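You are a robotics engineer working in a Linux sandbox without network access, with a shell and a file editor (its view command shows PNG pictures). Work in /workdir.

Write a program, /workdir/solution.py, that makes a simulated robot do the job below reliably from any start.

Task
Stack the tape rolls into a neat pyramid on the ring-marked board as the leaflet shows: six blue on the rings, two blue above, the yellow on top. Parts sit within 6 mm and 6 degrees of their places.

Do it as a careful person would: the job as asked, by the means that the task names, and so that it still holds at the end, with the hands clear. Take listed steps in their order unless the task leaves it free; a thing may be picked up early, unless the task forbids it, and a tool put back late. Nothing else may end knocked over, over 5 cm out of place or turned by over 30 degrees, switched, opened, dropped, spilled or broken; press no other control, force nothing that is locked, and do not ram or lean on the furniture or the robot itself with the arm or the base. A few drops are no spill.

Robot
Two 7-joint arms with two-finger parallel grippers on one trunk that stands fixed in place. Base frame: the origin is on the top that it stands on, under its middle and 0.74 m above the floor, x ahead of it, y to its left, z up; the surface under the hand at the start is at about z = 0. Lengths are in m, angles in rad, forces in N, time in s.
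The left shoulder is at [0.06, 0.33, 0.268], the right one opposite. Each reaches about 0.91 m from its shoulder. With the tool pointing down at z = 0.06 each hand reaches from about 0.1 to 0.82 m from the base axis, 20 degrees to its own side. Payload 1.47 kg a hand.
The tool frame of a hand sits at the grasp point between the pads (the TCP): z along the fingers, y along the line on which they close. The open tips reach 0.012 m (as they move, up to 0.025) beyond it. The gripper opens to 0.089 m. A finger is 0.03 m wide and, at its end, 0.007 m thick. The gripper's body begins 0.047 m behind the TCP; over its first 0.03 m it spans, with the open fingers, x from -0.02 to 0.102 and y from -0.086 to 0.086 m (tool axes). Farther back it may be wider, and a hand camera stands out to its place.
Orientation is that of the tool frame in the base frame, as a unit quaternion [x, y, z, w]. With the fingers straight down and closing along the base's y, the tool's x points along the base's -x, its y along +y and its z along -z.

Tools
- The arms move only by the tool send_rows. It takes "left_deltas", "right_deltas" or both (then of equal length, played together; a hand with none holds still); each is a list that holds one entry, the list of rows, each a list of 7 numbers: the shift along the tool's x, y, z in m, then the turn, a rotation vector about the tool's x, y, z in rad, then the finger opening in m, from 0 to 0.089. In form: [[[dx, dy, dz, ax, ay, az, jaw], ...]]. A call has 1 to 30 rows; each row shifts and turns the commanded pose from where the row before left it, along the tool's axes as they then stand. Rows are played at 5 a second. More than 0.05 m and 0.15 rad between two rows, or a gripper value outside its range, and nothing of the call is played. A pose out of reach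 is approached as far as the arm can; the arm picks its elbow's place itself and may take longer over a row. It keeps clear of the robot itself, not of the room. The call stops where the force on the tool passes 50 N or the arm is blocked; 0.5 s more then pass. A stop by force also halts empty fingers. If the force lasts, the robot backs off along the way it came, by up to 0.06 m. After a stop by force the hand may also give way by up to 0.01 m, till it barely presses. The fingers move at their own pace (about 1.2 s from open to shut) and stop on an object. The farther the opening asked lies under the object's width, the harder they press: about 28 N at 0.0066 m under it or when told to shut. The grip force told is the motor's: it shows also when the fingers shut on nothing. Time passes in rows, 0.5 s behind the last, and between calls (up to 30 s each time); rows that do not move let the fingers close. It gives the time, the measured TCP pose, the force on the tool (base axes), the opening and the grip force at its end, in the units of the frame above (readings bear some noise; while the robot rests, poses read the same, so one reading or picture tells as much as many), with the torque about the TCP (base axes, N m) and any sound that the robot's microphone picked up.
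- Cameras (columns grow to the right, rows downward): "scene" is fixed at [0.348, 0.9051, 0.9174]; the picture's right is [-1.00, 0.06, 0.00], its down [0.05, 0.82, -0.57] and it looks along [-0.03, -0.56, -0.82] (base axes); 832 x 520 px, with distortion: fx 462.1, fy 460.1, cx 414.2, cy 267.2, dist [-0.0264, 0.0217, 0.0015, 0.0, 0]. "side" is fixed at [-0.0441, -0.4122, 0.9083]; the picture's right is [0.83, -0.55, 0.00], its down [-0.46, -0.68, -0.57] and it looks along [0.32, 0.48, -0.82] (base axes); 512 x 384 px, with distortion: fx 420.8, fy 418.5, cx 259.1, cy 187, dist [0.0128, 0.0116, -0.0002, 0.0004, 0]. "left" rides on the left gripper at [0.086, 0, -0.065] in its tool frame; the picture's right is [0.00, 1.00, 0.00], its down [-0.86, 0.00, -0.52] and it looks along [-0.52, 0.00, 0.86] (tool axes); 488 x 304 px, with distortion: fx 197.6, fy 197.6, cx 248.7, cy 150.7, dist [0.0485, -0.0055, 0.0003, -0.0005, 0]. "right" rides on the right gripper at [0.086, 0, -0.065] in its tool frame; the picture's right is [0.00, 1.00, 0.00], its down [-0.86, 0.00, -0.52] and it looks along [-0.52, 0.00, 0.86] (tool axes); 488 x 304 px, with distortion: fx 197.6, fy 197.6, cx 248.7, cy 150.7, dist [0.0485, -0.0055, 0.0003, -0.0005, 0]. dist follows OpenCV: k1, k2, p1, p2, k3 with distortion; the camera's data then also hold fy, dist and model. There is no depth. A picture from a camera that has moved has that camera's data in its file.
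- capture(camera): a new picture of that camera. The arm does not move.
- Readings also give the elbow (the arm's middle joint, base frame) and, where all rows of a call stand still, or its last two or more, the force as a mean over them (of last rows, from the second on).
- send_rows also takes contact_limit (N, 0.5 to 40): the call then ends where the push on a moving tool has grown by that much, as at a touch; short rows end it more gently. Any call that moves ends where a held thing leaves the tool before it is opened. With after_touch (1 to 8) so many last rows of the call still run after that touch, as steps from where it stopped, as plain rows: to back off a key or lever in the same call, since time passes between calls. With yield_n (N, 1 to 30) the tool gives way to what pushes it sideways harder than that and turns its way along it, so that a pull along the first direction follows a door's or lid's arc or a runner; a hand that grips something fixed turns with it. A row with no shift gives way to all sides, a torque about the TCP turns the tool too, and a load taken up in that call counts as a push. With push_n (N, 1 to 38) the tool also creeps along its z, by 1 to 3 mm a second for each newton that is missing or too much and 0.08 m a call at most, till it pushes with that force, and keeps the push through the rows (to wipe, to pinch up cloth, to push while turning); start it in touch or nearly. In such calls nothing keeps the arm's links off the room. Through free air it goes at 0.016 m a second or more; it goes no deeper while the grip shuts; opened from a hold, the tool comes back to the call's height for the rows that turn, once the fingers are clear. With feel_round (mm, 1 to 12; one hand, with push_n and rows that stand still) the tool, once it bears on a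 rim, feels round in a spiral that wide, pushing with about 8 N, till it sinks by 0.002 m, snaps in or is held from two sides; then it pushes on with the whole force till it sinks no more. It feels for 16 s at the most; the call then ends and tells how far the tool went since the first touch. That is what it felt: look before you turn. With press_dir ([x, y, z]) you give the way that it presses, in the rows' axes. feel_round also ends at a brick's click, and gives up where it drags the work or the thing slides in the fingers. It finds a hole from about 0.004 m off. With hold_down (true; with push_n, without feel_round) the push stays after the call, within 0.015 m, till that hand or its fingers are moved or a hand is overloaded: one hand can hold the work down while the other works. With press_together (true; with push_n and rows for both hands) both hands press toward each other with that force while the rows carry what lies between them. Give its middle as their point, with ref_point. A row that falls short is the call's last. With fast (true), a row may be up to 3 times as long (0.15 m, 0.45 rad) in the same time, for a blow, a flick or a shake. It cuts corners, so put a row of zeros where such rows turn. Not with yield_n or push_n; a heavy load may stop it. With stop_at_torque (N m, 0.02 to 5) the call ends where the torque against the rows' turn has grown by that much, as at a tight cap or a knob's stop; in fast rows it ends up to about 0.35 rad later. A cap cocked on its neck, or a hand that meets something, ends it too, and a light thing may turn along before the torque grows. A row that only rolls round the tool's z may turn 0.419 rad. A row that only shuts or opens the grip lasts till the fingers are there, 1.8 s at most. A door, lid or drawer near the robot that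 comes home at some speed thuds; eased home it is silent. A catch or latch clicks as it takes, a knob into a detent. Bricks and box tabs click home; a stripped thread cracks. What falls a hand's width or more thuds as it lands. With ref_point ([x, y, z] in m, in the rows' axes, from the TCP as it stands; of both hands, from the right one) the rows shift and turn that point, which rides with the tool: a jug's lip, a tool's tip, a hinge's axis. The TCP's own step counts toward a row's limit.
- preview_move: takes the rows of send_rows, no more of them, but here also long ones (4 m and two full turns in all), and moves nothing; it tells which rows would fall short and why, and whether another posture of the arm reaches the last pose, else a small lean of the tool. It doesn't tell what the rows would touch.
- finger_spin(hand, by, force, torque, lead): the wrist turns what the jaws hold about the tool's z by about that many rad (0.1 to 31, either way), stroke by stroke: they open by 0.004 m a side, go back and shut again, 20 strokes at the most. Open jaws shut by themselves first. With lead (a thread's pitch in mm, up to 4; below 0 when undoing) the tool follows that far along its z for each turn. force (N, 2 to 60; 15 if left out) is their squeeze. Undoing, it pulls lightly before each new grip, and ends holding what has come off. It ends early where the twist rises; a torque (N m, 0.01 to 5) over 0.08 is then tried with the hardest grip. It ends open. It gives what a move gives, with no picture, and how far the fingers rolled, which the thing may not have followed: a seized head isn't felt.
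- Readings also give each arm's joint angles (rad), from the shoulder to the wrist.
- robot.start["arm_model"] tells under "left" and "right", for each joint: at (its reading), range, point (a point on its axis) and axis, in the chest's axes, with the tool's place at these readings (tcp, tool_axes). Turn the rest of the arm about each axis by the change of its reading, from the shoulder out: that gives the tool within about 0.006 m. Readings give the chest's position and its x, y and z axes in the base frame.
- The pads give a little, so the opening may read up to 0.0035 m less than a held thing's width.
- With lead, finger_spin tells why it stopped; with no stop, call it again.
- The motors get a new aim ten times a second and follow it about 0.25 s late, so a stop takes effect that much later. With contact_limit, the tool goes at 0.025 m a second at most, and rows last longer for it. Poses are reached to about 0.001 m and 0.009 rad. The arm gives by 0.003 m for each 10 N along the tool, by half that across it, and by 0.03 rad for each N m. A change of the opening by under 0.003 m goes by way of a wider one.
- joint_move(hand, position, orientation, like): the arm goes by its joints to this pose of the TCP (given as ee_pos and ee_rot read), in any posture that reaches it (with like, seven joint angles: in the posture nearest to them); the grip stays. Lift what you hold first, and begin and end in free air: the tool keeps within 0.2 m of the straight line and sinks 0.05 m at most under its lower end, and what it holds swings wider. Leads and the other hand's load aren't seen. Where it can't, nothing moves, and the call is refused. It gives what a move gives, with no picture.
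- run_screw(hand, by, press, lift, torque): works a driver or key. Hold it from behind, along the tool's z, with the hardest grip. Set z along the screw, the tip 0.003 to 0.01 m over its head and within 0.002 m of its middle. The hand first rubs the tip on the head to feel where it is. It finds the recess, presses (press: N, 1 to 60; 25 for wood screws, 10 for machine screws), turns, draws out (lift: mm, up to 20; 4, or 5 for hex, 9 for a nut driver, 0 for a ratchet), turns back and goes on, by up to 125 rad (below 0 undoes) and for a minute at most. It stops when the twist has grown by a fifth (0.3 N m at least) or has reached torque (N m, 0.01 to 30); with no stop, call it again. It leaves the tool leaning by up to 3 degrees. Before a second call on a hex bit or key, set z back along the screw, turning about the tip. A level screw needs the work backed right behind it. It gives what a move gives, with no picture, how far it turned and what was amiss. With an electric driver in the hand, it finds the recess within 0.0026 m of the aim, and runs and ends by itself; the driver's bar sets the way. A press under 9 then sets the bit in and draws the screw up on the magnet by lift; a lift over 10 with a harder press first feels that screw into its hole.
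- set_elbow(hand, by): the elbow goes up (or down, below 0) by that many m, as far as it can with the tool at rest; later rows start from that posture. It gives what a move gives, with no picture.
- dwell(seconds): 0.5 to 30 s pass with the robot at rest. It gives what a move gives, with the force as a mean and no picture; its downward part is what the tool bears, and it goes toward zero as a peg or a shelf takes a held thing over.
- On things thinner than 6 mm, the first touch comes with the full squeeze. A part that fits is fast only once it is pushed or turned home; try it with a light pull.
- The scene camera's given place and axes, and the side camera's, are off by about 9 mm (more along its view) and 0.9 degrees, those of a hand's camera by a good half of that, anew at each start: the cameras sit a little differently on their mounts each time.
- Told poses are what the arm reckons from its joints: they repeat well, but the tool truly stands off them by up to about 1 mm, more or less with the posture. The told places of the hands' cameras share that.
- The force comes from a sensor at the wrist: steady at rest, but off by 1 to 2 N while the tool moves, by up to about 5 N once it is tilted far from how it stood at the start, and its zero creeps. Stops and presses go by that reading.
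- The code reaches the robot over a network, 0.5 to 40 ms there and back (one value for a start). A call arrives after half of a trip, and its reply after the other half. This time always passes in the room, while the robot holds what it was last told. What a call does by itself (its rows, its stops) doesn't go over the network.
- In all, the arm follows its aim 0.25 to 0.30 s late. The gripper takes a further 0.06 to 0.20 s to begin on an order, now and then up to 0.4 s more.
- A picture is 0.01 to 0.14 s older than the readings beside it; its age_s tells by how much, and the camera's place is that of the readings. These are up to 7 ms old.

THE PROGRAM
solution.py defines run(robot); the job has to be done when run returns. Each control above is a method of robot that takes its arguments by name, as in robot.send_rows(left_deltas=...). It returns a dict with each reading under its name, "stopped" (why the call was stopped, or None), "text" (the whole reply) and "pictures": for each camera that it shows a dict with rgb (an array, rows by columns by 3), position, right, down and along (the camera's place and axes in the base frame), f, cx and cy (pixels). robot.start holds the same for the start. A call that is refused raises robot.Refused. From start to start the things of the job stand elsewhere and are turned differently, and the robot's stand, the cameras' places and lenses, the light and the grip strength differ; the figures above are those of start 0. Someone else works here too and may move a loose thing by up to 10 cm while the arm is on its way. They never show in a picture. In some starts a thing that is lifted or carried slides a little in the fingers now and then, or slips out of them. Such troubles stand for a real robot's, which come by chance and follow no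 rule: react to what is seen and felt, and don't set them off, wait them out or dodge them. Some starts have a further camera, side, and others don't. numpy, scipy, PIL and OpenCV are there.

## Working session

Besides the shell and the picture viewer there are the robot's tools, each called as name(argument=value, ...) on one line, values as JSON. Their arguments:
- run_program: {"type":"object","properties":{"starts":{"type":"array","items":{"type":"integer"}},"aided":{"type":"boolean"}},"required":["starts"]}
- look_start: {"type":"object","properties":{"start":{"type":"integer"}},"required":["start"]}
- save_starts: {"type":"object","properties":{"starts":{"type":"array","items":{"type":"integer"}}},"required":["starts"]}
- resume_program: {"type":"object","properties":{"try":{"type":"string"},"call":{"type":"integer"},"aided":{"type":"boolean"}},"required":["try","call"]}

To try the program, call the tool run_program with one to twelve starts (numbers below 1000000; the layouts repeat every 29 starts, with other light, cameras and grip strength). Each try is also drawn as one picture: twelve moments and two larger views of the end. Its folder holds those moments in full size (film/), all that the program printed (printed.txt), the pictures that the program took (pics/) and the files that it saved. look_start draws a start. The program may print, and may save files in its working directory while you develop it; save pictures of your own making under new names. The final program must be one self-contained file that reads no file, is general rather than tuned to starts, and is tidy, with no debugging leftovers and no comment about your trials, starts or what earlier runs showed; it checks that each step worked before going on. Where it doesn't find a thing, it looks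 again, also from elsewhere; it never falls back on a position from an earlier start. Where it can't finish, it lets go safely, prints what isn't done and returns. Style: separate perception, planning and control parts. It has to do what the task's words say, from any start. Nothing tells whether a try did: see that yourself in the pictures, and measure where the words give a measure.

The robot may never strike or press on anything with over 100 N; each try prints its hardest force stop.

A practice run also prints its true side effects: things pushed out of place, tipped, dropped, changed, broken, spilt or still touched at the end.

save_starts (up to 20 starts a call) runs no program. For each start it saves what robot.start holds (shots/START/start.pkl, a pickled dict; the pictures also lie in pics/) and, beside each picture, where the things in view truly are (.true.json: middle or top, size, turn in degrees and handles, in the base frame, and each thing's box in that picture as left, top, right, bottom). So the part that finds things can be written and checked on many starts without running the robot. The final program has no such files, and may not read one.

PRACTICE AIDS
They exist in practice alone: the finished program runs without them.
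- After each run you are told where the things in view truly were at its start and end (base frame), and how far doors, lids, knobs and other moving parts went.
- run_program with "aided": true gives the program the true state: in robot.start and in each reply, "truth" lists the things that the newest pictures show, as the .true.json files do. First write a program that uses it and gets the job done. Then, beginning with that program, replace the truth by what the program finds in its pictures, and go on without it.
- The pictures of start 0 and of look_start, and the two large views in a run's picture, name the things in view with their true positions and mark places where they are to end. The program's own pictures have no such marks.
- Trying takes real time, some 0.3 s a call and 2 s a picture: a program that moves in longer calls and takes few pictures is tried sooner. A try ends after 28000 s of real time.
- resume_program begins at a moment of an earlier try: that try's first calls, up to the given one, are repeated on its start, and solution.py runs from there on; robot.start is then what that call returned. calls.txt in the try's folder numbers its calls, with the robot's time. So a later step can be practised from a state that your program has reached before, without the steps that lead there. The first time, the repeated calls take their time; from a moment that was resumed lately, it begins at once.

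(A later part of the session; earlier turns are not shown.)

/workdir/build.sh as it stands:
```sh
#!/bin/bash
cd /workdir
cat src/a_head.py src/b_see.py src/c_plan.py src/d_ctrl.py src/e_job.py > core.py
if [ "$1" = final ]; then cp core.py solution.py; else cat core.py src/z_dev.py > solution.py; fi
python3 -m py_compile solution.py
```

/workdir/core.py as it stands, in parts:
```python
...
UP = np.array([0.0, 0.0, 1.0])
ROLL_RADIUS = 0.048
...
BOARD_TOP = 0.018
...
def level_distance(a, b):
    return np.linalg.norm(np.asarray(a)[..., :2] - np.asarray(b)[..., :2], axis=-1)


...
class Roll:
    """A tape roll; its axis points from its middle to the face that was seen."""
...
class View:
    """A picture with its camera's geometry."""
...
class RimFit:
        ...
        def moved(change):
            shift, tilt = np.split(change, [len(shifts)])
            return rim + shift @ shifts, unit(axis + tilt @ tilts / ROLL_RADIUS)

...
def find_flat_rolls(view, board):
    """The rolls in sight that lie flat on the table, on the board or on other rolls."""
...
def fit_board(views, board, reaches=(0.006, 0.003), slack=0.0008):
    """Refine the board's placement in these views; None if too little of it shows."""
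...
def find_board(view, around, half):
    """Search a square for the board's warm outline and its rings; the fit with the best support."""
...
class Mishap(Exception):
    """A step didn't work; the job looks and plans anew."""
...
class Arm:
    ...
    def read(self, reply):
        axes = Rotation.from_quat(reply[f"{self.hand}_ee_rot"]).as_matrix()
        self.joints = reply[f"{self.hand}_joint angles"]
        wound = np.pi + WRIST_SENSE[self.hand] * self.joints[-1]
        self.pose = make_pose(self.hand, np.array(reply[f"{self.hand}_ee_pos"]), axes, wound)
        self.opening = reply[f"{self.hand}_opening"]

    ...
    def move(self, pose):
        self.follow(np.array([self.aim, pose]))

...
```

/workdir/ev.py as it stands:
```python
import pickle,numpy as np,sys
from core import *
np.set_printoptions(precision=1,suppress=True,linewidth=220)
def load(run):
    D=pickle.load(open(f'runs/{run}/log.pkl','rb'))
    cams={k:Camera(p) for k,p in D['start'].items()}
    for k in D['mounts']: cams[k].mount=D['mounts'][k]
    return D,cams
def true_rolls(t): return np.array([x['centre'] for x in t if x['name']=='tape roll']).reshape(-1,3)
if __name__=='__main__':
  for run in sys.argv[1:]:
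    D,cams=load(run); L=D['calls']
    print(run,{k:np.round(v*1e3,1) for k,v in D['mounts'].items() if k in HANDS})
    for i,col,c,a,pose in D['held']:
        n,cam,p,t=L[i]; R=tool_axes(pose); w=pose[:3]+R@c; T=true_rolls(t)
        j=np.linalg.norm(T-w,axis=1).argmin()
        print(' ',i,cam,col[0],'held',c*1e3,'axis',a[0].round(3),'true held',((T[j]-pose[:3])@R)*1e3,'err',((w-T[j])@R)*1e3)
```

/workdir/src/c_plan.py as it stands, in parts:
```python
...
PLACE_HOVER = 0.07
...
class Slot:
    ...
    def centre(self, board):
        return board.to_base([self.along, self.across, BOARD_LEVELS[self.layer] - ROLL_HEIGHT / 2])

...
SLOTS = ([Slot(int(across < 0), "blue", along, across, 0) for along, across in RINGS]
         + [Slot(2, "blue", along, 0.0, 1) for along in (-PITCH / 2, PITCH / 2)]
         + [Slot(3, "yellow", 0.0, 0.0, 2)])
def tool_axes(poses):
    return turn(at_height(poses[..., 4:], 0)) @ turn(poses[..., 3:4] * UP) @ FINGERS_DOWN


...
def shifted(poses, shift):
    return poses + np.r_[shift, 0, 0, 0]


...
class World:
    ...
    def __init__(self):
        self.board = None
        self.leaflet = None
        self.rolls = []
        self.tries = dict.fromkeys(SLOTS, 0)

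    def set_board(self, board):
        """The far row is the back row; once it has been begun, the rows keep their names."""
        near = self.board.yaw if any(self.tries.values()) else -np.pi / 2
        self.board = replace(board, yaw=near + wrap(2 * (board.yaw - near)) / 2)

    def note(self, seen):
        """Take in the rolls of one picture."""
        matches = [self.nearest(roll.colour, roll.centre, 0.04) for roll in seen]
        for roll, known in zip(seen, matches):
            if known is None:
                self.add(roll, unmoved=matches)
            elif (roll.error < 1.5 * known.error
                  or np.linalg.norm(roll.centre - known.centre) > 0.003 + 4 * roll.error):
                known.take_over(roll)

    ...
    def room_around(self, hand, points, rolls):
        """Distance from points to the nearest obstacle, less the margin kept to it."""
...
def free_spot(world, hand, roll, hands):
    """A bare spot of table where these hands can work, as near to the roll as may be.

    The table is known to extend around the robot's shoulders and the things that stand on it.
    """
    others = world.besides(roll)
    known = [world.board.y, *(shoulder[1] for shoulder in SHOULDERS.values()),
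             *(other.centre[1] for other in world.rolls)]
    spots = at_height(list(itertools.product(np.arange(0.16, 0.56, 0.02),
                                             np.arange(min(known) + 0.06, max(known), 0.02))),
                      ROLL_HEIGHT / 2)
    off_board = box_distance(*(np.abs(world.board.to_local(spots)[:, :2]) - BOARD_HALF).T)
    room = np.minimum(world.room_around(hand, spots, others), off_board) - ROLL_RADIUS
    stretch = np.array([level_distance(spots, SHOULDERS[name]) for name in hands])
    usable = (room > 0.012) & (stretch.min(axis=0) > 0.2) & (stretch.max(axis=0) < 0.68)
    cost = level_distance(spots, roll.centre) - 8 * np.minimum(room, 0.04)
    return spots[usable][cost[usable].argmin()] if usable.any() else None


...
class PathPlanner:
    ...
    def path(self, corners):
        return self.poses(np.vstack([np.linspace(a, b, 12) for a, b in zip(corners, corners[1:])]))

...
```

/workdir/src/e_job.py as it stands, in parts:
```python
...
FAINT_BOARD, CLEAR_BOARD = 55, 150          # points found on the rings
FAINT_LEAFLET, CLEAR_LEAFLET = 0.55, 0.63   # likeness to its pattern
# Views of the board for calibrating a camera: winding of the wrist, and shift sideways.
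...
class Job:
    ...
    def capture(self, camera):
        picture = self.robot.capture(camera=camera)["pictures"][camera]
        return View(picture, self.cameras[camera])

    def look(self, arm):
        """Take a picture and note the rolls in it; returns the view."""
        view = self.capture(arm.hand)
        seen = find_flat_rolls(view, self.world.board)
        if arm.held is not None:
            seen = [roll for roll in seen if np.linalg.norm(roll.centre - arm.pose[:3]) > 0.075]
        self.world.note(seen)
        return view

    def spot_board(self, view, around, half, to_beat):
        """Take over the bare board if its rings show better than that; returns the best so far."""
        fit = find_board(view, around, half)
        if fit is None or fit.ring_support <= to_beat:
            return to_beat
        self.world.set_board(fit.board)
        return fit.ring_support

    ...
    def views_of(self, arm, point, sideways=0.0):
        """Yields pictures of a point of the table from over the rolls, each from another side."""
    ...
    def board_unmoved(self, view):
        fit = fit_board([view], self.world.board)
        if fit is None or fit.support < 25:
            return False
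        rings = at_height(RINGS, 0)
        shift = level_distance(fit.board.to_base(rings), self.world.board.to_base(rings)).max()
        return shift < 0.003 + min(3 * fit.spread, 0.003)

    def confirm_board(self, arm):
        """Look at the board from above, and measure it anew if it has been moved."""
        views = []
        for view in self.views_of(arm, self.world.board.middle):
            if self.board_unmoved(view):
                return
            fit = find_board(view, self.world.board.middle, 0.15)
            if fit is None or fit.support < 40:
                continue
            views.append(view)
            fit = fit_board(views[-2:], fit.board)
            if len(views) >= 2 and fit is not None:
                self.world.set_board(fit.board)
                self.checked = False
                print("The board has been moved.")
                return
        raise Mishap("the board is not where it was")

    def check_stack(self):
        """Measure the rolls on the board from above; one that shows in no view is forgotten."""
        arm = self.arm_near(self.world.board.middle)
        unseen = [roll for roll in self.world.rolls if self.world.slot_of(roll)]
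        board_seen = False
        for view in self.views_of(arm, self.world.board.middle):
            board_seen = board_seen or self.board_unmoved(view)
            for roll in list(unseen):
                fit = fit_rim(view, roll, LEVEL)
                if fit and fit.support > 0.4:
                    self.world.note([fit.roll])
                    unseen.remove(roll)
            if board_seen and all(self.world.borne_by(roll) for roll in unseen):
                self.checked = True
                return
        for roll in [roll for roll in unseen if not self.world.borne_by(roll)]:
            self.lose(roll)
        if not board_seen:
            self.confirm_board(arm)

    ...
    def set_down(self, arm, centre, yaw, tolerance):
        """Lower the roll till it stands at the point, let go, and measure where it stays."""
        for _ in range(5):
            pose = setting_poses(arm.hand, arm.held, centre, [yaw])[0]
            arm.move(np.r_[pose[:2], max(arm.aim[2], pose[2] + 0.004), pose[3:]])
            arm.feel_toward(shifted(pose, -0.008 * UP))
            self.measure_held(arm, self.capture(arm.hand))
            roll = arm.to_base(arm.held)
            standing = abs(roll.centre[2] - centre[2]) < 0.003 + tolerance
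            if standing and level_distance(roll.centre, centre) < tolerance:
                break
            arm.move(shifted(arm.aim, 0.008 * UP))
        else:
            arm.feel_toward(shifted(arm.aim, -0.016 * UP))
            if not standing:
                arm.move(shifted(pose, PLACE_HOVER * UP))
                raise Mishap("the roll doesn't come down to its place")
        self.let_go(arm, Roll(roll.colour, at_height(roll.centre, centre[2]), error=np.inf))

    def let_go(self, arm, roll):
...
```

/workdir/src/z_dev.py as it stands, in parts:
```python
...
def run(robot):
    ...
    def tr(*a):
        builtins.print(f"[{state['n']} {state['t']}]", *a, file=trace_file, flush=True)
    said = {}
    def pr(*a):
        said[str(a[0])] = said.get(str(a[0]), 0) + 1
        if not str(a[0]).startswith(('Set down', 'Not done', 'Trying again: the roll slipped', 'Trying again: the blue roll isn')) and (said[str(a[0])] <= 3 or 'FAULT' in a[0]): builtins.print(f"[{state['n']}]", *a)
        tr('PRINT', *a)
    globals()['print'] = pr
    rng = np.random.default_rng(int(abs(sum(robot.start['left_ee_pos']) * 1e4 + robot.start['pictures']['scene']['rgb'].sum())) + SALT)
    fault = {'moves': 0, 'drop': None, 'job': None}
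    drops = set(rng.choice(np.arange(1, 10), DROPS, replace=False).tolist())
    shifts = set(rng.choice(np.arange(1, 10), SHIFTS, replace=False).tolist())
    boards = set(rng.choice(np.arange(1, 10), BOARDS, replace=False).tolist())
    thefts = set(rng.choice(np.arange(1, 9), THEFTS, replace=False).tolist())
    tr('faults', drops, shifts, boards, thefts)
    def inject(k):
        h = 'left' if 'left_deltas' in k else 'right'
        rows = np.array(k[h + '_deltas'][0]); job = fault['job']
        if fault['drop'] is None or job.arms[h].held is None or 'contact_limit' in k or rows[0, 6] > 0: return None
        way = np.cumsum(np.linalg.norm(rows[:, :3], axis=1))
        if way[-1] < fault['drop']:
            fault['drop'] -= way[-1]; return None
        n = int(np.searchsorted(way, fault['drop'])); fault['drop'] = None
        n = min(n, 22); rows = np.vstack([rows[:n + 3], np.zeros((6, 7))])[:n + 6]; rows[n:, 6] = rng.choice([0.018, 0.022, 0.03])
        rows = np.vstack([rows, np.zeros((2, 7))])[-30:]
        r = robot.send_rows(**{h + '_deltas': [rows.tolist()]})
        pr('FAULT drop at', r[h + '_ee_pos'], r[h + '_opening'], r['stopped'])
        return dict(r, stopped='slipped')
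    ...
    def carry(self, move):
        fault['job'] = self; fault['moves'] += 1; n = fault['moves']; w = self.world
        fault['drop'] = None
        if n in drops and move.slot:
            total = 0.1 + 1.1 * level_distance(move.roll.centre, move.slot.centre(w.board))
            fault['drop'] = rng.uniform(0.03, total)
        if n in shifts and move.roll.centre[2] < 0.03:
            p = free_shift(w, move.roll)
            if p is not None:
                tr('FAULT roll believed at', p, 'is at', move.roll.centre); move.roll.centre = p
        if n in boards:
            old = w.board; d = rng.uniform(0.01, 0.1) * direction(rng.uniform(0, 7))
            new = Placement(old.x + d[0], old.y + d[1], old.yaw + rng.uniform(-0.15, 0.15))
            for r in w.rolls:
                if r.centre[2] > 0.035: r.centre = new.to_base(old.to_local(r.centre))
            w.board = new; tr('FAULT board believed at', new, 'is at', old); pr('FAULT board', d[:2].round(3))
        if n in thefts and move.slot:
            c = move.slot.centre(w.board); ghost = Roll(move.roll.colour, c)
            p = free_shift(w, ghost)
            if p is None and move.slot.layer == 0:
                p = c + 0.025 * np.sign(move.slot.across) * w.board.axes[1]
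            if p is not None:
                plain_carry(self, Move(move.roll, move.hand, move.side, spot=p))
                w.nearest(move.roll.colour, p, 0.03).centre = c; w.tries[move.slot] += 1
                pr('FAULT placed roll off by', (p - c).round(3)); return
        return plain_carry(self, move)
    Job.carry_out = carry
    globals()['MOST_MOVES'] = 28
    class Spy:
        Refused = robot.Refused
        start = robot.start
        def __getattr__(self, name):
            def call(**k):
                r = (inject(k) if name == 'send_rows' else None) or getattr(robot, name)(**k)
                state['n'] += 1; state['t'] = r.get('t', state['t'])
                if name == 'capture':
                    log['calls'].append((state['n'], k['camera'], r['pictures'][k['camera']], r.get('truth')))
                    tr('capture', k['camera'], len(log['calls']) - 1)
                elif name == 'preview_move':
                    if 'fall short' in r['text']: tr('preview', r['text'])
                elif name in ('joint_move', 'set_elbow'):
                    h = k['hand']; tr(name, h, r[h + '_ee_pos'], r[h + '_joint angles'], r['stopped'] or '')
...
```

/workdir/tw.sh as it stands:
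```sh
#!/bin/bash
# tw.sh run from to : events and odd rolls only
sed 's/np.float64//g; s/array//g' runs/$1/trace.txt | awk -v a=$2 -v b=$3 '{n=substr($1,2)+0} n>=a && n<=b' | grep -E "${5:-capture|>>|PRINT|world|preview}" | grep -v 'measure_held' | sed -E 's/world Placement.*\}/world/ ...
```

run_program(starts=[9,10,11,12,13,14], aided=true)

```text
start 9: the program ran to its end; ended at 520 s after 307 calls; force stops 0; side effects: none; picture: runs/022_start9/film.png
truly, at the start (base frame, m): ring-marked board middle [0.325, 0.102, 0.009], turned -177.0 degrees; tape roll middle [0.256, 0.389, 0.025], turned -35.0 degrees; tape roll middle [0.248, -0.107, 0.025], turned -79.0 degrees; tape roll middle [0.186, 0.551, 0.025], turned -114.0 degrees; tape roll middle [0.219, -0.306, 0.025], turned -118.0 degrees; tape roll middle [0.452, 0.324, 0.025], turned -60.0 degrees; tape roll middle [0.549, -0.264, 0.025], turned 110.0 degrees; tape roll middle [0.523, 0.511, 0.025], turned -14.0 degrees; tape roll middle [0.573, -0.124, 0.025], turned 72.0 degrees; tape roll middle [0.405, -0.222, 0.025], turned -111.0 degrees; leaflet middle [0.649, 0.18, 0.133], turned -90.0 degrees; clamp disc middle [0.37, -0.84, 0.007], turned -90.0 degrees; filter wheel middle [0.37, -0.975, 0.009], turned -65.0 degrees
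truly, at the end (base frame, m): ring-marked board middle [0.325, 0.102, 0.009], turned -177.0 degrees; tape roll middle [0.274, 0.098, 0.093], turned -96.0 degrees; tape roll middle [0.226, 0.045, 0.043], turned -55.0 degrees; tape roll middle [0.22, 0.147, 0.043], turned 136.0 degrees; tape roll middle [0.327, 0.051, 0.043], turned -86.0 degrees; tape roll middle [0.323, 0.152, 0.043], turned -97.0 degrees; tape roll middle [0.429, 0.056, 0.043], turned -52.0 degrees; tape roll middle [0.425, 0.157, 0.043], turned -67.0 degrees; tape roll middle [0.376, 0.104, 0.093], turned 102.0 degrees; tape roll middle [0.324, 0.101, 0.143], turned -63.0 degrees; clamp disc middle [0.37, -0.84, 0.007], turned -90.0 degrees; filter wheel middle [0.37, -0.975, 0.009], turned -65.0 degrees
[115] FAULT placed roll off by [ 0.001 -0.025  0.   ]
[115] FAULT board [-0.057  0.024]
[131] The board has been moved.
[135] Trying again: another roll is in the way.
[144] FAULT board [-0.038  0.01 ]
[164] The board has been moved.
[304] The pyramid stands.

start 10: the program ran to its end; ended at 896 s after 689 calls; force stops 0; side effects: none; picture: runs/022_start10/film.png
truly, at the start (base frame, m): ring-marked board middle [0.323, 0.267, 0.009], turned -90.0 degrees; tape roll middle [0.082, 0.54, 0.025], turned 112.0 degrees; tape roll middle [0.225, -0.036, 0.025], turned 108.0 degrees; tape roll middle [0.197, 0.785, 0.025], turned -162.0 degrees; tape roll middle [0.088, -0.175, 0.025], turned 22.0 degrees; tape roll middle [0.35, 0.527, 0.025], turned 78.0 degrees; tape roll middle [0.423, -0.03, 0.025], turned -172.0 degrees; tape roll middle [0.372, 0.72, 0.025], turned -9.0 degrees; tape roll middle [0.587, -0.101, 0.025], turned 166.0 degrees; tape roll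 middle [0.437, -0.218, 0.025], turned 145.0 degrees; leaflet middle [0.589, 0.304, 0.133], turned -92.0 degrees
truly, at the end (base frame, m): ring-marked board middle [0.323, 0.267, 0.009], turned -90.0 degrees; tape roll middle [0.247, 0.267, 0.043], turned -11.0 degrees; tape roll middle [0.2, 0.491, 0.034], turned -128.0 degrees; tape roll middle [0.273, 0.369, 0.043], turned 35.0 degrees; tape roll middle [0.088, -0.175, 0.025], turned 22.0 degrees; tape roll middle [0.35, 0.527, 0.025], turned 78.0 degrees; tape roll middle [0.374, 0.266, 0.043], turned -80.0 degrees; tape roll middle [0.375, 0.369, 0.043], turned -85.0 degrees; tape roll middle [0.375, 0.165, 0.043], turned 178.0 degrees; tape roll middle [0.437, -0.218, 0.025], turned 145.0 degrees; clamp disc middle [0.32, -0.74, 0.007], turned -90.0 degrees; filter wheel middle [0.32, -0.875, 0.009], turned -65.0 degrees
[67] FAULT board [ 0.009 -0.007]
[83] The board has been moved.
[147] FAULT placed roll off by [-0.025  0.     0.   ]
[164] FAULT board [0.047 0.032]
[183] The board has been moved.
[183] Trying again: the left arm has no clear way.
[209] Trying again: the roll doesn't come down to its place.
[234] Trying again: the roll doesn't come down to its place.
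[259] Trying again: the roll doesn't come down to its place.
[684] Stopping: too many tries.

start 11: the program ran to its end; ended at 885 s after 634 calls; force stops 0; side effects: none; picture: runs/022_start11/film.png
truly, at the start (base frame, m): ring-marked board middle [0.355, 0.25, 0.009], turned -90.0 degrees; tape roll middle [0.223, 0.54, 0.025], turned -159.0 degrees; tape roll middle [0.147, 0.019, 0.025], turned 18.0 degrees; tape roll middle [0.218, 0.735, 0.025], turned 26.0 degrees; tape roll middle [0.262, -0.228, 0.025], turned -1.0 degrees; tape roll middle [0.368, 0.536, 0.025], turned 25.0 degrees; tape roll middle [0.349, -0.001, 0.025], turned 99.0 degrees; tape roll middle [0.521, 0.604, 0.025], turned 39.0 degrees; tape roll middle [0.555, -0.023, 0.025], turned -61.0 degrees; tape roll middle [0.507, -0.189, 0.025], turned -177.0 degrees; leaflet middle [0.661, 0.275, 0.133], turned -88.0 degrees
truly, at the end (base frame, m): ring-marked board middle [0.355, 0.25, 0.009], turned -90.0 degrees; tape roll middle [0.223, 0.54, 0.025], turned -159.0 degrees; tape roll middle [0.305, 0.252, 0.043], turned 50.0 degrees; tape roll middle [0.38, 0.53, 0.025], turned -57.0 degrees; tape roll middle [0.304, 0.148, 0.043], turned -151.0 degrees; tape roll middle [0.407, 0.252, 0.043], turned -5.0 degrees; tape roll middle [0.349, -0.001, 0.025], turned 99.0 degrees; tape roll middle [0.26, 0.39, 0.043], turned 2.0 degrees; tape roll middle [0.406, 0.149, 0.043], turned -59.0 degrees; tape roll middle [0.507, -0.189, 0.025], turned -177.0 degrees; clamp disc middle [0.37, -0.74, 0.007], turned -90.0 degrees; filter wheel middle [0.37, -0.875, 0.009], turned -65.0 degrees
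[83] FAULT board [ 0.005 -0.036]
[104] The board has been moved.
[175] FAULT board [0.041 0.015]
[192] The board has been moved.
[252] The board has been moved.
[252] Trying again: the left arm has no clear way.
[277] Trying again: the roll doesn't come down to its place.
[302] Trying again: the roll doesn't come down to its place.
[327] Trying again: the roll doesn't come down to its place.
[627] Stopping: too many tries.

start 12: the program ran to its end; ended at 476 s after 283 calls; force stops 0; side effects: none; picture: runs/022_start12/film.png
truly, at the start (base frame, m): ring-marked board middle [0.329, 0.248, 0.009], turned -90.0 degrees; tape roll middle [0.194, 0.518, 0.025], turned 13.0 degrees; tape roll middle [0.242, -0.023, 0.025], turned -55.0 degrees; tape roll middle [0.279, 0.696, 0.025], turned -61.0 degrees; tape roll middle [0.178, -0.214, 0.025], turned -76.0 degrees; tape roll middle [0.416, 0.54, 0.025], turned 86.0 degrees; tape roll middle [0.426, -0.039, 0.025], turned 166.0 degrees; tape roll middle [0.565, 0.614, 0.025], turned -163.0 degrees; tape roll middle [0.641, -0.03, 0.025], turned 47.0 degrees; tape roll middle [0.391, -0.249, 0.025], turned -112.0 degrees; leaflet middle [0.62, 0.291, 0.133], turned -83.0 degrees
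truly, at the end (base frame, m): ring-marked board middle [0.329, 0.248, 0.009], turned -90.0 degrees; tape roll middle [0.331, 0.298, 0.093], turned -42.0 degrees; tape roll middle [0.279, 0.247, 0.043], turned 83.0 degrees; tape roll middle [0.279, 0.349, 0.043], turned -154.0 degrees; tape roll middle [0.279, 0.146, 0.043], turned 68.0 degrees; tape roll middle [0.382, 0.248, 0.043], turned 5.0 degrees; tape roll middle [0.329, 0.197, 0.093], turned -174.0 degrees; tape roll middle [0.381, 0.348, 0.043], turned 107.0 degrees; tape roll middle [0.38, 0.145, 0.043], turned 71.0 degrees; tape roll middle [0.329, 0.247, 0.143], turned -64.0 degrees; clamp disc middle [0.37, -0.74, 0.007], turned -90.0 degrees; filter wheel middle [0.37, -0.875, 0.009], turned -65.0 degrees
[67] FAULT board [ 0.007 -0.043]
[89] The board has been moved.
[145] FAULT placed roll off by [ 0.025 -0.     0.   ]
[145] FAULT board [0.051 0.008]
[161] The board has been moved.
[279] The pyramid stands.

start 13: the program ran to its end; ended at 536 s after 302 calls; force stops 0; side effects: none; picture: runs/022_start13/film.png
truly, at the start (base frame, m): ring-marked board middle [0.304, 0.251, 0.009], turned -91.0 degrees; tape roll middle [0.091, 0.487, 0.025], turned -54.0 degrees; tape roll middle [0.221, -0.022, 0.025], turned -28.0 degrees; tape roll middle [0.203, 0.723, 0.025], turned -15.0 degrees; tape roll middle [0.244, -0.195, 0.025], turned -117.0 degrees; tape roll middle [0.365, 0.539, 0.025], turned 75.0 degrees; tape roll middle [0.372, -0.019, 0.025], turned 146.0 degrees; tape roll middle [0.373, 0.735, 0.025], turned -131.0 degrees; tape roll middle [0.544, -0.009, 0.025], turned 61.0 degrees; tape roll middle [0.495, -0.203, 0.025], turned 141.0 degrees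; leaflet middle [0.581, 0.3, 0.133], turned -92.0 degrees
truly, at the end (base frame, m): ring-marked board middle [0.304, 0.251, 0.009], turned -91.0 degrees; tape roll middle [0.255, 0.252, 0.043], turned 143.0 degrees; tape roll middle [0.305, 0.2, 0.093], turned 10.0 degrees; tape roll middle [0.256, 0.354, 0.043], turned -154.0 degrees; tape roll middle [0.254, 0.15, 0.043], turned 127.0 degrees; tape roll middle [0.306, 0.302, 0.093], turned 40.0 degrees; tape roll middle [0.357, 0.25, 0.043], turned -66.0 degrees; tape roll middle [0.358, 0.352, 0.043], turned -178.0 degrees; tape roll middle [0.354, 0.149, 0.043], turned 24.0 degrees; tape roll middle [0.305, 0.251, 0.143], turned -20.0 degrees; clamp disc middle [0.32, -0.74, 0.007], turned -90.0 degrees; filter wheel middle [0.32, -0.875, 0.009], turned -65.0 degrees
[83] FAULT placed roll off by [ 0.025 -0.     0.   ]
[103] FAULT board [-0.022  0.023]
[122] The board has been moved.
[173] FAULT board [0.02  0.064]
[190] The board has been moved.
[300] The pyramid stands.

start 14: the program ran to its end; ended at 507 s after 294 calls; force stops 0; side effects: none; picture: runs/022_start14/film.png
truly, at the start (base frame, m): ring-marked board middle [0.335, 0.193, 0.009], turned -7.0 degrees; tape roll middle [0.196, 0.478, 0.025], turned -62.0 degrees; tape roll middle [0.268, -0.072, 0.025], turned -74.0 degrees; tape roll middle [0.294, 0.628, 0.025], turned 67.0 degrees; tape roll middle [0.195, -0.286, 0.025], turned -138.0 degrees; tape roll middle [0.405, 0.443, 0.025], turned 81.0 degrees; tape roll middle [0.426, -0.045, 0.025], turned 152.0 degrees; tape roll middle [0.562, 0.635, 0.025], turned 22.0 degrees; tape roll middle [0.609, -0.132, 0.025], turned 146.0 degrees; tape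 roll middle [0.435, -0.238, 0.025], turned -178.0 degrees; leaflet middle [0.648, 0.223, 0.133], turned -89.0 degrees
truly, at the end (base frame, m): ring-marked board middle [0.335, 0.193, 0.009], turned -7.0 degrees; tape roll middle [0.284, 0.2, 0.093], turned -140.0 degrees; tape roll middle [0.24, 0.256, 0.043], turned 164.0 degrees; tape roll middle [0.341, 0.244, 0.043], turned -68.0 degrees; tape roll middle [0.226, 0.155, 0.043], turned 132.0 degrees; tape roll middle [0.384, 0.188, 0.093], turned 20.0 degrees; tape roll middle [0.43, 0.131, 0.043], turned -176.0 degrees; tape roll middle [0.443, 0.232, 0.043], turned -20.0 degrees; tape roll middle [0.327, 0.143, 0.043], turned -173.0 degrees; tape roll middle [0.333, 0.194, 0.143], turned -8.0 degrees; clamp disc middle [0.37, -0.79, 0.007], turned -90.0 degrees; filter wheel middle [0.37, -0.925, 0.009], turned -65.0 degrees
[67] FAULT board [-0.008 -0.081]
[83] The board has been moved.
[115] FAULT board [-0.05  -0.012]
[137] The board has been moved.
[200] FAULT placed roll off by [-0.003 -0.025  0.   ]
[292] The pyramid stands.
```

```bash
cd /workdir && ./tw.sh 022_start10 163 212 200 '>>|PRINT|FAULT|preview' | sed 's/Placement//g; s/axis=([^)]*)//'; grep -E '^\[(183) .*world' runs/022_start10/trace.txt | sed 's/np.float64//g; s/array//g; s/{.*}//' | cut -c1-700; echo;  ./tw.sh 022_start11 174 280 200 '>>|PRINT|FAULT|preview' | sed 's/Placement//g; s/axis=([^)]*)//'; grep -E '^\[(192|252) .*world' runs/022_start11/trace.txt | sed 's/np.float64//g; s/array//g; s/{.*}//' | cut -c1-700
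```

```text
[164 280.7] PRINT Set down: blue roll, front row, at -0.102 m along the board, 0.6 mm off.
[164 280.7] >> carry_out 'blue', centre=([ 0.2244, -0.0368,  0.025 ]),  'left', side=1, slot=Slot(step=1, colour='blue', along=(0.102), across=(-0.051), layer=0), spot=None)
[164 280.7] FAULT roll believed at [ 0.1769 -0.084   0.025 ] is at [ 0.2244 -0.0368  0.025 ]
[164 280.7] FAULT board believed at (x=(0.37029684763599346), y=(0.29818073679896095), yaw=(-1.4467757401381918)) is at (x=(0.32295965974204194), y=(0.2661048865348831), yaw=(-1.5709
[164 280.7] PRINT FAULT board [0.047 0.032]
[167 286.8] PRINT Trying again: the blue roll isn't where it should be.
[167 286.8] >> search
[167 286.8] >> carry_out 'blue', centre=([ 0.2247, -0.0374,  0.025 ]),  'left', side=1, slot=Slot(step=1, colour='blue', along=(0.102), across=(-0.051), layer=0), spot=None)
[177 301.5] >> confirm_board
[183 311.3] PRINT The board has been moved.
[183 311.3] PRINT Trying again: the left arm has no clear way.
[209 349.9] PRINT Trying again: the roll doesn't come down to its place.
[183 311.3] world Placement(x=(0.37357844950220537), y=(0.2155030359433625), yaw=(0.0024885494827016075)) Placement(x=(0.49001370465245453), y=(0.30052335956242915), yaw=(-0.05235987755982989))  [('b', ([0.3489, 0.5264, 0.025 ]), 0), ('b', ([ 0.0875, -0.1758,  0.025 ]), 0), ('y', ([ 0.4362, -0.2189,  0.025 ]), 0), ('b', ([0.4339, 0.2033, 0.043 ]), 0), ('b', ([0.3077, 0.393 , 0.043 ]), 0), ('b', ([0.3746, 0.1641, 0.043 ]), 0), ('b', ([0.3739, 0.265 , 0.043 ]), 0), ('b', ([0.3742, 0.3675, 0.043 ]), 0)]

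[175 290.5] PRINT Trying again: the blue roll isn't where it should be.
[175 290.5] >> search
[175 290.5] >> carry_out 'blue', centre=([ 0.2624, -0.2271,  0.025 ]),  'right', side=-1, slot=Slot(step=1, colour='blue', along=(0.102), across=(-0.051), layer=0), spot=None)
[175 290.5] FAULT board believed at (x=(0.39693399029443577), y=(0.26639437846239006), yaw=(-1.6113593361145298)) is at (x=(0.35549754307487497), y=(0.251482387842366), yaw=(-1.57082
[175 290.5] PRINT FAULT board [0.041 0.015]
[186 312.7] >> confirm_board
[192 322.2] PRINT The board has been moved.
[195 327.5] >> confirm_board
[209 350.8] PRINT Set down: blue roll, front row, at +0.102 m along the board, 42.2 mm off.
[209 350.8] >> check_stack
[220 376.4] >> carry_out 'blue', centre=([0.3056, 0.355 , 0.043 ]),  'left', side=-1, slot=None, spot=([0.38 , 0.53 , 0.025]))
[236 401.6] >> carry_out 'blue', centre=([0.4079, 0.3538, 0.043 ]),  'left', side=-1, slot=Slot(step=0, colour='blue', along=(-0.102), across=(0.051), layer=0), spot=None)
[246 415.4] >> confirm_board
[252 424.9] PRINT The board has been moved.
[252 424.9] PRINT Trying again: the left arm has no clear way.
[277 459.5] PRINT Trying again: the roll doesn't come down to its place.
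[192 322.2] world Placement(x=(0.34319105821682466), y=(0.25630568031773404), yaw=(-1.4678131126752132)) Placement(x=(0.5663515374194723), y=(0.2712137577234771), yaw=(0.05235987755982989))  [('b', ([0.2238, 0.5403, 0.025 ]), 0), ('b', ([0.3483, 0.0013, 0.025 ]), 0), ('y', ([ 0.5056, -0.1866,  0.025 ]), 0), ('b', ([0.4534, 0.3667, 0.043 ]), 0), ('b', ([0.3038, 0.2536, 0.043 ]), 0), ('b', ([0.4053, 0.2535, 0.043 ]), 0), ('b', ([0.405 , 0.1507, 0.043 ]), 0), ('b', ([0.3044, 0.3552, 0.043 ]), 0)]
[252 424.9] world Placement(x=(0.46522761365976373), y=(0.24193769220933276), yaw=(-2.723167342290401)) Placement(x=(0.5663515374194723), y=(0.2712137577234771), yaw=(0.05235987755982989))  [('b', ([0.2236, 0.5402, 0.025 ]), 0), ('b', ([0.35  , 0.0013, 0.025 ]), 0), ('y', ([ 0.5056, -0.1866,  0.025 ]), 0), ('b', ([0.3049, 0.253 , 0.043 ]), 0), ('b', ([0.4071, 0.2527, 0.043 ]), 0), ('b', ([0.4063, 0.1503, 0.043 ]), 0), ('b', ([0.3042, 0.1495, 0.043 ]), 0), ('b', ([0.3811, 0.5318, 0.025 ]), 0)]
```

```bash
cd /workdir && python3 - <<'E'
s=open('src/e_job.py').read()
a=s.index('    def confirm_board'); b=s.index('    def check_stack')
s=s[:a]+'''    def confirm_board(self, arm):
        """Look at the board from above, and measure it anew if it has been moved."""
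        world, views = self.world, []
        for view in self.views_of(arm, world.board.middle):
            if self.board_unmoved(view):
                return
            views.append(view)
        guesses = filter(None, (find_board(view, world.board.middle, 0.15) for view in views))
        fits = filter(None, (fit_board(views, guess.board) for guess in guesses))
        fit = max(fits, key=lambda fit: fit.support, default=None)
        if fit is None or fit.support < MOVED_BOARD:
            raise Mishap("the board is not where it was")
        print("The board has been moved.")
        world.move_board(fit.board)
        for view in views:
            self.note_rolls(arm, view)
        self.checked = False

'''+s[b:]
a=s.index('    def look(self'); b=s.index('    def spot_board')
s=s[:a]+'''    def look(self, arm):
        """Take a picture and note the flat rolls in it; returns the view."""
        view = self.capture(arm.hand)
        self.note_rolls(arm, view)
        return view

    def note_rolls(self, arm, view):
        self.world.note([roll for roll in find_flat_rolls(view, self.world.board)
                         if arm.held is None or np.linalg.norm(roll.rim - view.position) > 0.15])

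'''+s[b:]
s=s.replace('''FAINT_LEAFLET, CLEAR''','''MOVED_BOARD = 100                           # points found on its outline and rings, in all views
FAINT_LEAFLET, CLEAR''')
s=s.replace('''                arm.move(shifted(pose, PLACE_HOVER * UP))
                raise Mishap("the roll doesn't come down to its place")''','''                arm.move(shifted(pose, PLACE_HOVER * UP))
                self.world.bad_spots.append(centre)
                self.checked = False
                raise Mishap("the roll doesn't come down to its place")''')
open('src/e_job.py','w').write(s)
s=open('src/c_plan.py').read()
s=s.replace('''        self.tries = dict.fromkeys(SLOTS, 0)
''','''        self.tries = dict.fromkeys(SLOTS, 0)    # how often a roll has been set down there
        self.bad_spots = []                     # where a roll could not be set down
''')
s=s.replace('''    def note(self, seen):''','''    def move_board(self, board):
        """The board now stands here; the rolls that were set on it are expected to have come along."""
        self.set_board(board)
        self.rolls = [roll for roll in self.rolls if roll.bottom < BOARD_TOP / 2]
        self.rolls += [Roll(slot.colour, slot.centre(self.board), error=np.inf)
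                       for slot in SLOTS if self.tries[slot]]

    def note(self, seen):''')
s=s.replace('''    room = np.minimum(world.room_around(hand, spots, others), off_board) - ROLL_RADIUS
''','''    room = np.min([world.room_around(hand, spots, others), off_board,
                   *(level_distance(spots, bad) for bad in world.bad_spots)], axis=0) - ROLL_RADIUS
''')
open('src/c_plan.py','w').write(s)
E
./build.sh; cat > ev15.py <<'E'
# distance from the camera to the held roll's rim and to the nearest other rim, and board supports
from ev import *
import os,re
near=[];held=[]
for run in sys.argv[1:]:
    run=os.path.basename(run); D,cams=load(run); L=D['calls']
    for i,col,c,a,pose in D['held']:
        n,cam,p,t=L[i]; v=View(p,cams[cam]); R=tool_axes(pose); w=pose[:3]+R@c; T=true_rolls(t)
        d=np.linalg.norm(T+[0,0,.025]-v.position,axis=1); j=np.linalg.norm(T-w,axis=1).argmin(); held.append(d[j])
        if len(d)>1: near.append(np.delete(d,j).min())
print('held',np.percentile(held,[0,50,100]).round(3).tolist(),'others',np.percentile(near,[0,10,50]).round(3).tolist())
E
python3 ev15.py runs/016* runs/018*
```

```text
held [0.093, 0.107, 0.122] others [0.034, 0.063, 0.149]
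```

```bash
cd /workdir && python3 - <<'E'
s=open('src/e_job.py').read()
a=s.index('    def look(self'); b=s.index('    def spot_board')
s=s[:a]+'''    def look(self, arm):
        """Take a picture and note the flat rolls in it, but for the held one; returns the view."""
        view = self.capture(arm.hand)
        self.world.note([roll for roll in find_flat_rolls(view, self.world.board)
                         if arm.held is None or np.linalg.norm(roll.centre - arm.pose[:3]) > 0.075])
        return view

'''+s[b:]
s=s.replace('''        for view in views:
            self.note_rolls(arm, view)
''','')
open('src/e_job.py','w').write(s)
s=open('src/z_dev.py').read()
s=s.replace("    Job.carry_out = carry\n","""    Job.carry_out = carry
    plain_fit = fit_board
    def spy_fit(views, board, *a):
        r = plain_fit(views, board, *a)
        if len(views) > 1: tr('BOARDFIT', len(views), r)
        return r
    globals()['fit_board'] = spy_fit
""")
open('src/z_dev.py','w').write(s)
E
./build.sh
```

```text
(no output)
```

run_program(starts=[10,11,16,17,18], aided=true)

```text
start 10: the program ran to its end; ended at 510 s after 295 calls; force stops 0; side effects: none; picture: runs/023_start10/film.png
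truly, at the start (base frame, m): ring-marked board middle [0.323, 0.267, 0.009], turned -90.0 degrees; tape roll middle [0.082, 0.54, 0.025], turned 112.0 degrees; tape roll middle [0.225, -0.036, 0.025], turned 108.0 degrees; tape roll middle [0.197, 0.785, 0.025], turned -162.0 degrees; tape roll middle [0.088, -0.175, 0.025], turned 22.0 degrees; tape roll middle [0.35, 0.527, 0.025], turned 78.0 degrees; tape roll middle [0.423, -0.03, 0.025], turned -172.0 degrees; tape roll middle [0.372, 0.72, 0.025], turned -9.0 degrees; tape roll middle [0.587, -0.101, 0.025], turned 166.0 degrees; tape roll middle [0.437, -0.218, 0.025], turned 145.0 degrees; leaflet middle [0.589, 0.304, 0.133], turned -92.0 degrees
truly, at the end (base frame, m): ring-marked board middle [0.323, 0.267, 0.009], turned -90.0 degrees; tape roll middle [0.272, 0.266, 0.043], turned -25.0 degrees; tape roll middle [0.272, 0.163, 0.043], turned 43.0 degrees; tape roll middle [0.272, 0.369, 0.043], turned 36.0 degrees; tape roll middle [0.323, 0.215, 0.093], turned 87.0 degrees; tape roll middle [0.323, 0.317, 0.093], turned 0.0 degrees; tape roll middle [0.374, 0.266, 0.043], turned -80.0 degrees; tape roll middle [0.374, 0.368, 0.043], turned -84.0 degrees; tape roll middle [0.375, 0.165, 0.043], turned 178.0 degrees; tape roll middle [0.323, 0.266, 0.143], turned -174.0 degrees; clamp disc middle [0.32, -0.74, 0.007], turned -90.0 degrees; filter wheel middle [0.32, -0.875, 0.009], turned -65.0 degrees
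[67] FAULT board [ 0.009 -0.007]
[89] The board has been moved.
[154] FAULT placed roll off by [-0.025 -0.     0.   ]
[171] FAULT board [0.047 0.032]
[198] The board has been moved.
[291] The pyramid stands.

start 11: the program ran to its end; ended at 625 s after 372 calls; force stops 0; side effects: none; picture: runs/023_start11/film.png
truly, at the start (base frame, m): ring-marked board middle [0.355, 0.25, 0.009], turned -90.0 degrees; tape roll middle [0.223, 0.54, 0.025], turned -159.0 degrees; tape roll middle [0.147, 0.019, 0.025], turned 18.0 degrees; tape roll middle [0.218, 0.735, 0.025], turned 26.0 degrees; tape roll middle [0.262, -0.228, 0.025], turned -1.0 degrees; tape roll middle [0.368, 0.536, 0.025], turned 25.0 degrees; tape roll middle [0.349, -0.001, 0.025], turned 99.0 degrees; tape roll middle [0.521, 0.604, 0.025], turned 39.0 degrees; tape roll middle [0.555, -0.023, 0.025], turned -61.0 degrees; tape roll middle [0.507, -0.189, 0.025], turned -177.0 degrees; leaflet middle [0.661, 0.275, 0.133], turned -88.0 degrees
truly, at the end (base frame, m): ring-marked board middle [0.355, 0.25, 0.009], turned -90.0 degrees; tape roll middle [0.355, 0.302, 0.093], turned 139.0 degrees; tape roll middle [0.303, 0.252, 0.043], turned 120.0 degrees; tape roll middle [0.304, 0.353, 0.043], turned -66.0 degrees; tape roll middle [0.304, 0.149, 0.043], turned 161.0 degrees; tape roll middle [0.406, 0.252, 0.043], turned -77.0 degrees; tape roll middle [0.355, 0.2, 0.093], turned 120.0 degrees; tape roll middle [0.406, 0.353, 0.043], turned -141.0 degrees; tape roll middle [0.406, 0.149, 0.043], turned -61.0 degrees; tape roll middle [0.356, 0.252, 0.143], turned -146.0 degrees; clamp disc middle [0.37, -0.74, 0.007], turned -90.0 degrees; filter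 wheel middle [0.37, -0.875, 0.009], turned -65.0 degrees
[83] FAULT placed roll off by [0.025 0.    0.   ]
[107] FAULT board [0.045 0.027]
[134] The board has been moved.
[134] Trying again: the left arm has no clear way.
[187] FAULT board [-0.014 -0.036]
[209] The board has been moved.
[370] The pyramid stands.

start 16: the program ran to its end; ended at 533 s after 296 calls; force stops 0; side effects: none; picture: runs/023_start16/film.png
truly, at the start (base frame, m): ring-marked board middle [0.342, 0.242, 0.009], turned -180.0 degrees; tape roll middle [0.284, 0.471, 0.025], turned 160.0 degrees; tape roll middle [0.264, -0.08, 0.025], turned -2.0 degrees; tape roll middle [0.24, 0.674, 0.025], turned -118.0 degrees; tape roll middle [0.266, -0.241, 0.025], turned 39.0 degrees; tape roll middle [0.447, 0.471, 0.025], turned -105.0 degrees; tape roll middle [0.403, -0.013, 0.025], turned 48.0 degrees; tape roll middle [0.512, 0.629, 0.025], turned -148.0 degrees; tape roll middle [0.696, -0.066, 0.025], turned 100.0 degrees; tape roll middle [0.554, -0.135, 0.025], turned -30.0 degrees; leaflet middle [0.65, 0.26, 0.133], turned -89.0 degrees
truly, at the end (base frame, m): ring-marked board middle [0.342, 0.242, 0.009], turned -180.0 degrees; tape roll middle [0.293, 0.241, 0.093], turned 109.0 degrees; tape roll middle [0.24, 0.292, 0.043], turned -172.0 degrees; tape roll middle [0.342, 0.293, 0.043], turned 132.0 degrees; tape roll middle [0.241, 0.189, 0.043], turned -87.0 degrees; tape roll middle [0.394, 0.242, 0.093], turned -143.0 degrees; tape roll middle [0.446, 0.192, 0.043], turned 104.0 degrees; tape roll middle [0.444, 0.293, 0.043], turned 158.0 degrees; tape roll middle [0.342, 0.191, 0.043], turned 166.0 degrees; tape roll middle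 [0.342, 0.241, 0.143], turned -4.0 degrees; clamp disc middle [0.37, -0.79, 0.007], turned -90.0 degrees; filter wheel middle [0.37, -0.925, 0.009], turned -65.0 degrees
[67] FAULT board [0.055 0.037]
[89] The board has been moved.
[105] FAULT board [-0.06   0.048]
[131] The board has been moved.
[166] FAULT placed roll off by [ 0.    -0.025  0.   ]
[294] The pyramid stands.

start 17: the program ran to its end; ended at 630 s after 364 calls; force stops 0; side effects: none; picture: runs/023_start17/film.png
truly, at the start (base frame, m): ring-marked board middle [0.347, 0.012, 0.009], turned -91.0 degrees; tape roll middle [0.105, 0.155, 0.025], turned -97.0 degrees; tape roll middle [0.259, -0.287, 0.025], turned -35.0 degrees; tape roll middle [0.222, 0.457, 0.025], turned 179.0 degrees; tape roll middle [0.159, -0.45, 0.025], turned -147.0 degrees; tape roll middle [0.413, 0.274, 0.025], turned 98.0 degrees; tape roll middle [0.433, -0.299, 0.025], turned 157.0 degrees; tape roll middle [0.411, 0.445, 0.025], turned -77.0 degrees; tape roll middle [0.613, -0.287, 0.025], turned -43.0 degrees; tape roll middle [0.505, -0.463, 0.025], turned 67.0 degrees; leaflet middle [0.617, 0.025, 0.133], turned -98.0 degrees
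truly, at the end (base frame, m): ring-marked board middle [0.347, 0.012, 0.009], turned -91.0 degrees; tape roll middle [0.347, -0.039, 0.093], turned -134.0 degrees; tape roll middle [0.299, 0.115, 0.043], turned 81.0 degrees; tape roll middle [0.35, 0.062, 0.093], turned 101.0 degrees; tape roll middle [0.294, -0.089, 0.043], turned 53.0 degrees; tape roll middle [0.398, 0.01, 0.043], turned 60.0 degrees; tape roll middle [0.396, -0.093, 0.043], turned -154.0 degrees; tape roll middle [0.4, 0.113, 0.043], turned -66.0 degrees; tape roll middle [0.297, 0.012, 0.043], turned 153.0 degrees; tape roll middle [0.348, 0.012, 0.143], turned 136.0 degrees; clamp disc middle [0.37, -0.99, 0.007], turned -90.0 degrees
[139] FAULT board [0.007 0.022]
[164] The board has been moved.
[179] FAULT board [0.005 0.024]
[195] FAULT placed roll off by [-0.025  0.003  0.   ]
[219] The board has been moved.
[219] Trying again: the right arm has no clear way.
[361] The pyramid stands.

start 18: the program ran to its end; ended at 570 s after 330 calls; force stops 0; side effects: none; picture: runs/023_start18/film.png
truly, at the start (base frame, m): ring-marked board middle [0.319, 0.119, 0.009], turned 167.0 degrees; tape roll middle [0.277, 0.376, 0.025], turned -65.0 degrees; tape roll middle [0.198, -0.196, 0.025], turned -2.0 degrees; tape roll middle [0.132, 0.527, 0.025], turned 6.0 degrees; tape roll middle [0.278, -0.399, 0.025], turned 37.0 degrees; tape roll middle [0.439, 0.37, 0.025], turned 162.0 degrees; tape roll middle [0.357, -0.15, 0.025], turned 128.0 degrees; tape roll middle [0.426, 0.54, 0.025], turned -164.0 degrees; tape roll middle [0.537, -0.18, 0.025], turned 77.0 degrees; tape roll middle [0.428, -0.314, 0.025], turned -174.0 degrees; leaflet middle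 [0.65, 0.136, 0.133], turned -87.0 degrees
truly, at the end (base frame, m): ring-marked board middle [0.319, 0.119, 0.009], turned 167.0 degrees; tape roll middle [0.269, 0.13, 0.093], turned -132.0 degrees; tape roll middle [0.369, 0.107, 0.093], turned 38.0 degrees; tape roll middle [0.308, 0.069, 0.043], turned 147.0 degrees; tape roll middle [0.209, 0.091, 0.043], turned -77.0 degrees; tape roll middle [0.43, 0.146, 0.043], turned 128.0 degrees; tape roll middle [0.231, 0.191, 0.043], turned 10.0 degrees; tape roll middle [0.331, 0.168, 0.043], turned 134.0 degrees; tape roll middle [0.408, 0.046, 0.043], turned 107.0 degrees; tape roll middle [0.32, 0.119, 0.143], turned -113.0 degrees; clamp disc middle [0.37, -0.89, 0.007], turned -90.0 degrees
[84] FAULT placed roll off by [0.006 0.024 0.   ]
[100] FAULT board [0.047 0.006]
[128] The board has been moved.
[128] Trying again: the right arm has no clear way.
[193] FAULT board [0.04  0.017]
[215] The board has been moved.
[327] The pyramid stands.
```

```bash
cd /workdir && for s in 10 11 16 17 18; do echo == $s; grep BOARDFIT runs/023_start$s/trace.txt | sed -E 's/np.(float|int)64//g; s/BoardFit\(board=Placement//; s/(\.[0-9]{3})[0-9]+/\1/g; s/[()]//g; s/, spread.*//; s/ring_support/ring/; s/ [0-9.]+\] BOARDFIT/]/; s/(x|y|yaw|support)=//g' | paste -sd'|' | cut -c1-900; done
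```

```text
== 10
[89] 4 0.322, 0.266, 1.571, 786, ring=575|[89] 4 0.322, 0.266, 1.571, 787, ring=575|[89] 4 0.322, 0.266, 1.571, 787, ring=575|[89] 4 0.322, 0.266, 1.571, 787, ring=575|[198] 4 0.322, 0.266, 1.571, 264, ring=114|[198] 4 0.322, 0.266, 1.571, 265, ring=113|[198] 4 0.573, 0.192, 2.046, 50, ring=19|[198] 4 0.322, 0.266, 1.571, 265, ring=113
== 11
[134] 4 0.355, 0.251, 1.572, 722, ring=513|[134] 4 0.355, 0.251, 1.572, 722, ring=513|[134] 4 0.355, 0.251, 1.572, 722, ring=513|[134] 4 0.355, 0.251, 1.572, 722, ring=513|[209] 4 0.355, 0.251, 1.572, 556, ring=366|[209] 4 0.355, 0.251, 1.572, 555, ring=366|[209] 4 0.355, 0.251, 1.572, 555, ring=366|[209] 4 0.355, 0.251, 1.572, 555, ring=366
== 16
[89] 4 0.342, 0.241, 0.006, 799, ring=571|[89] 4 0.342, 0.241, 0.006, 799, ring=571|[89] 4 0.342, 0.241, 0.006, 799, ring=571|[89] 4 0.342, 0.241, 0.006, 798, ring=571|[131] 4 0.342, 0.241, 0.007, 634, ring=419|[131] 4 0.342, 0.241, 0.007, 637, ring=420|[131] 4 0.342, 0.241, 0.007, 637, ring=421|[131] 4 0.342, 0.241, 0.007, 637, ring=420
== 17
[164] 4 0.347, 0.011, 1.549, 544, ring=325|[164] 4 0.347, 0.011, 1.549, 544, ring=324|[164] 4 0.347, 0.011, 1.549, 542, ring=323|[164] 4 0.347, 0.011, 1.549, 543, ring=323|[219] 4 0.541, -0.125, 1.409, 44, ring=18|[219] 4 0.347, 0.011, 1.549, 402, ring=210|[219] 4 0.347, 0.011, 1.549, 402, ring=209|[219] 4 0.345, -0.090, 1.548, 261, ring=138
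== 18
[128] 4 0.319, 0.118, 2.919, 644, ring=422|[128] 4 0.319, 0.118, 2.919, 644, ring=422|[128] 4 0.319, 0.118, 2.919, 643, ring=421|[128] 4 0.319, 0.118, 2.919, 643, ring=421|[215] 4 0.319, 0.117, 2.915, 491, ring=261|[215] 4 0.319, 0.117, 2.915, 490, ring=260|[215] 4 0.319, 0.117, 2.915, 491, ring=261|[215] 4 0.319, 0.117, 2.915, 491, ring=262
```

```bash
cd /workdir && sed -i 's/^DROPS, SHIFTS, BOARDS, THEFTS, SALT = .*/DROPS, SHIFTS, BOARDS, THEFTS, SALT = 3, 0, 0, 0, 1/; s/drops = set(rng.choice(np.arange(1, 10)/drops = set(rng.choice(np.arange(4, 12)/; s/rng.uniform(0.03, total)/rng.uniform(0.4 * total, total)/; s/rng.choice(\[0.018, 0.022, 0.03\])/rng.choice([0.022, 0.03])/' src/z_dev.py && ./build.sh
```

```text
(no output)
```

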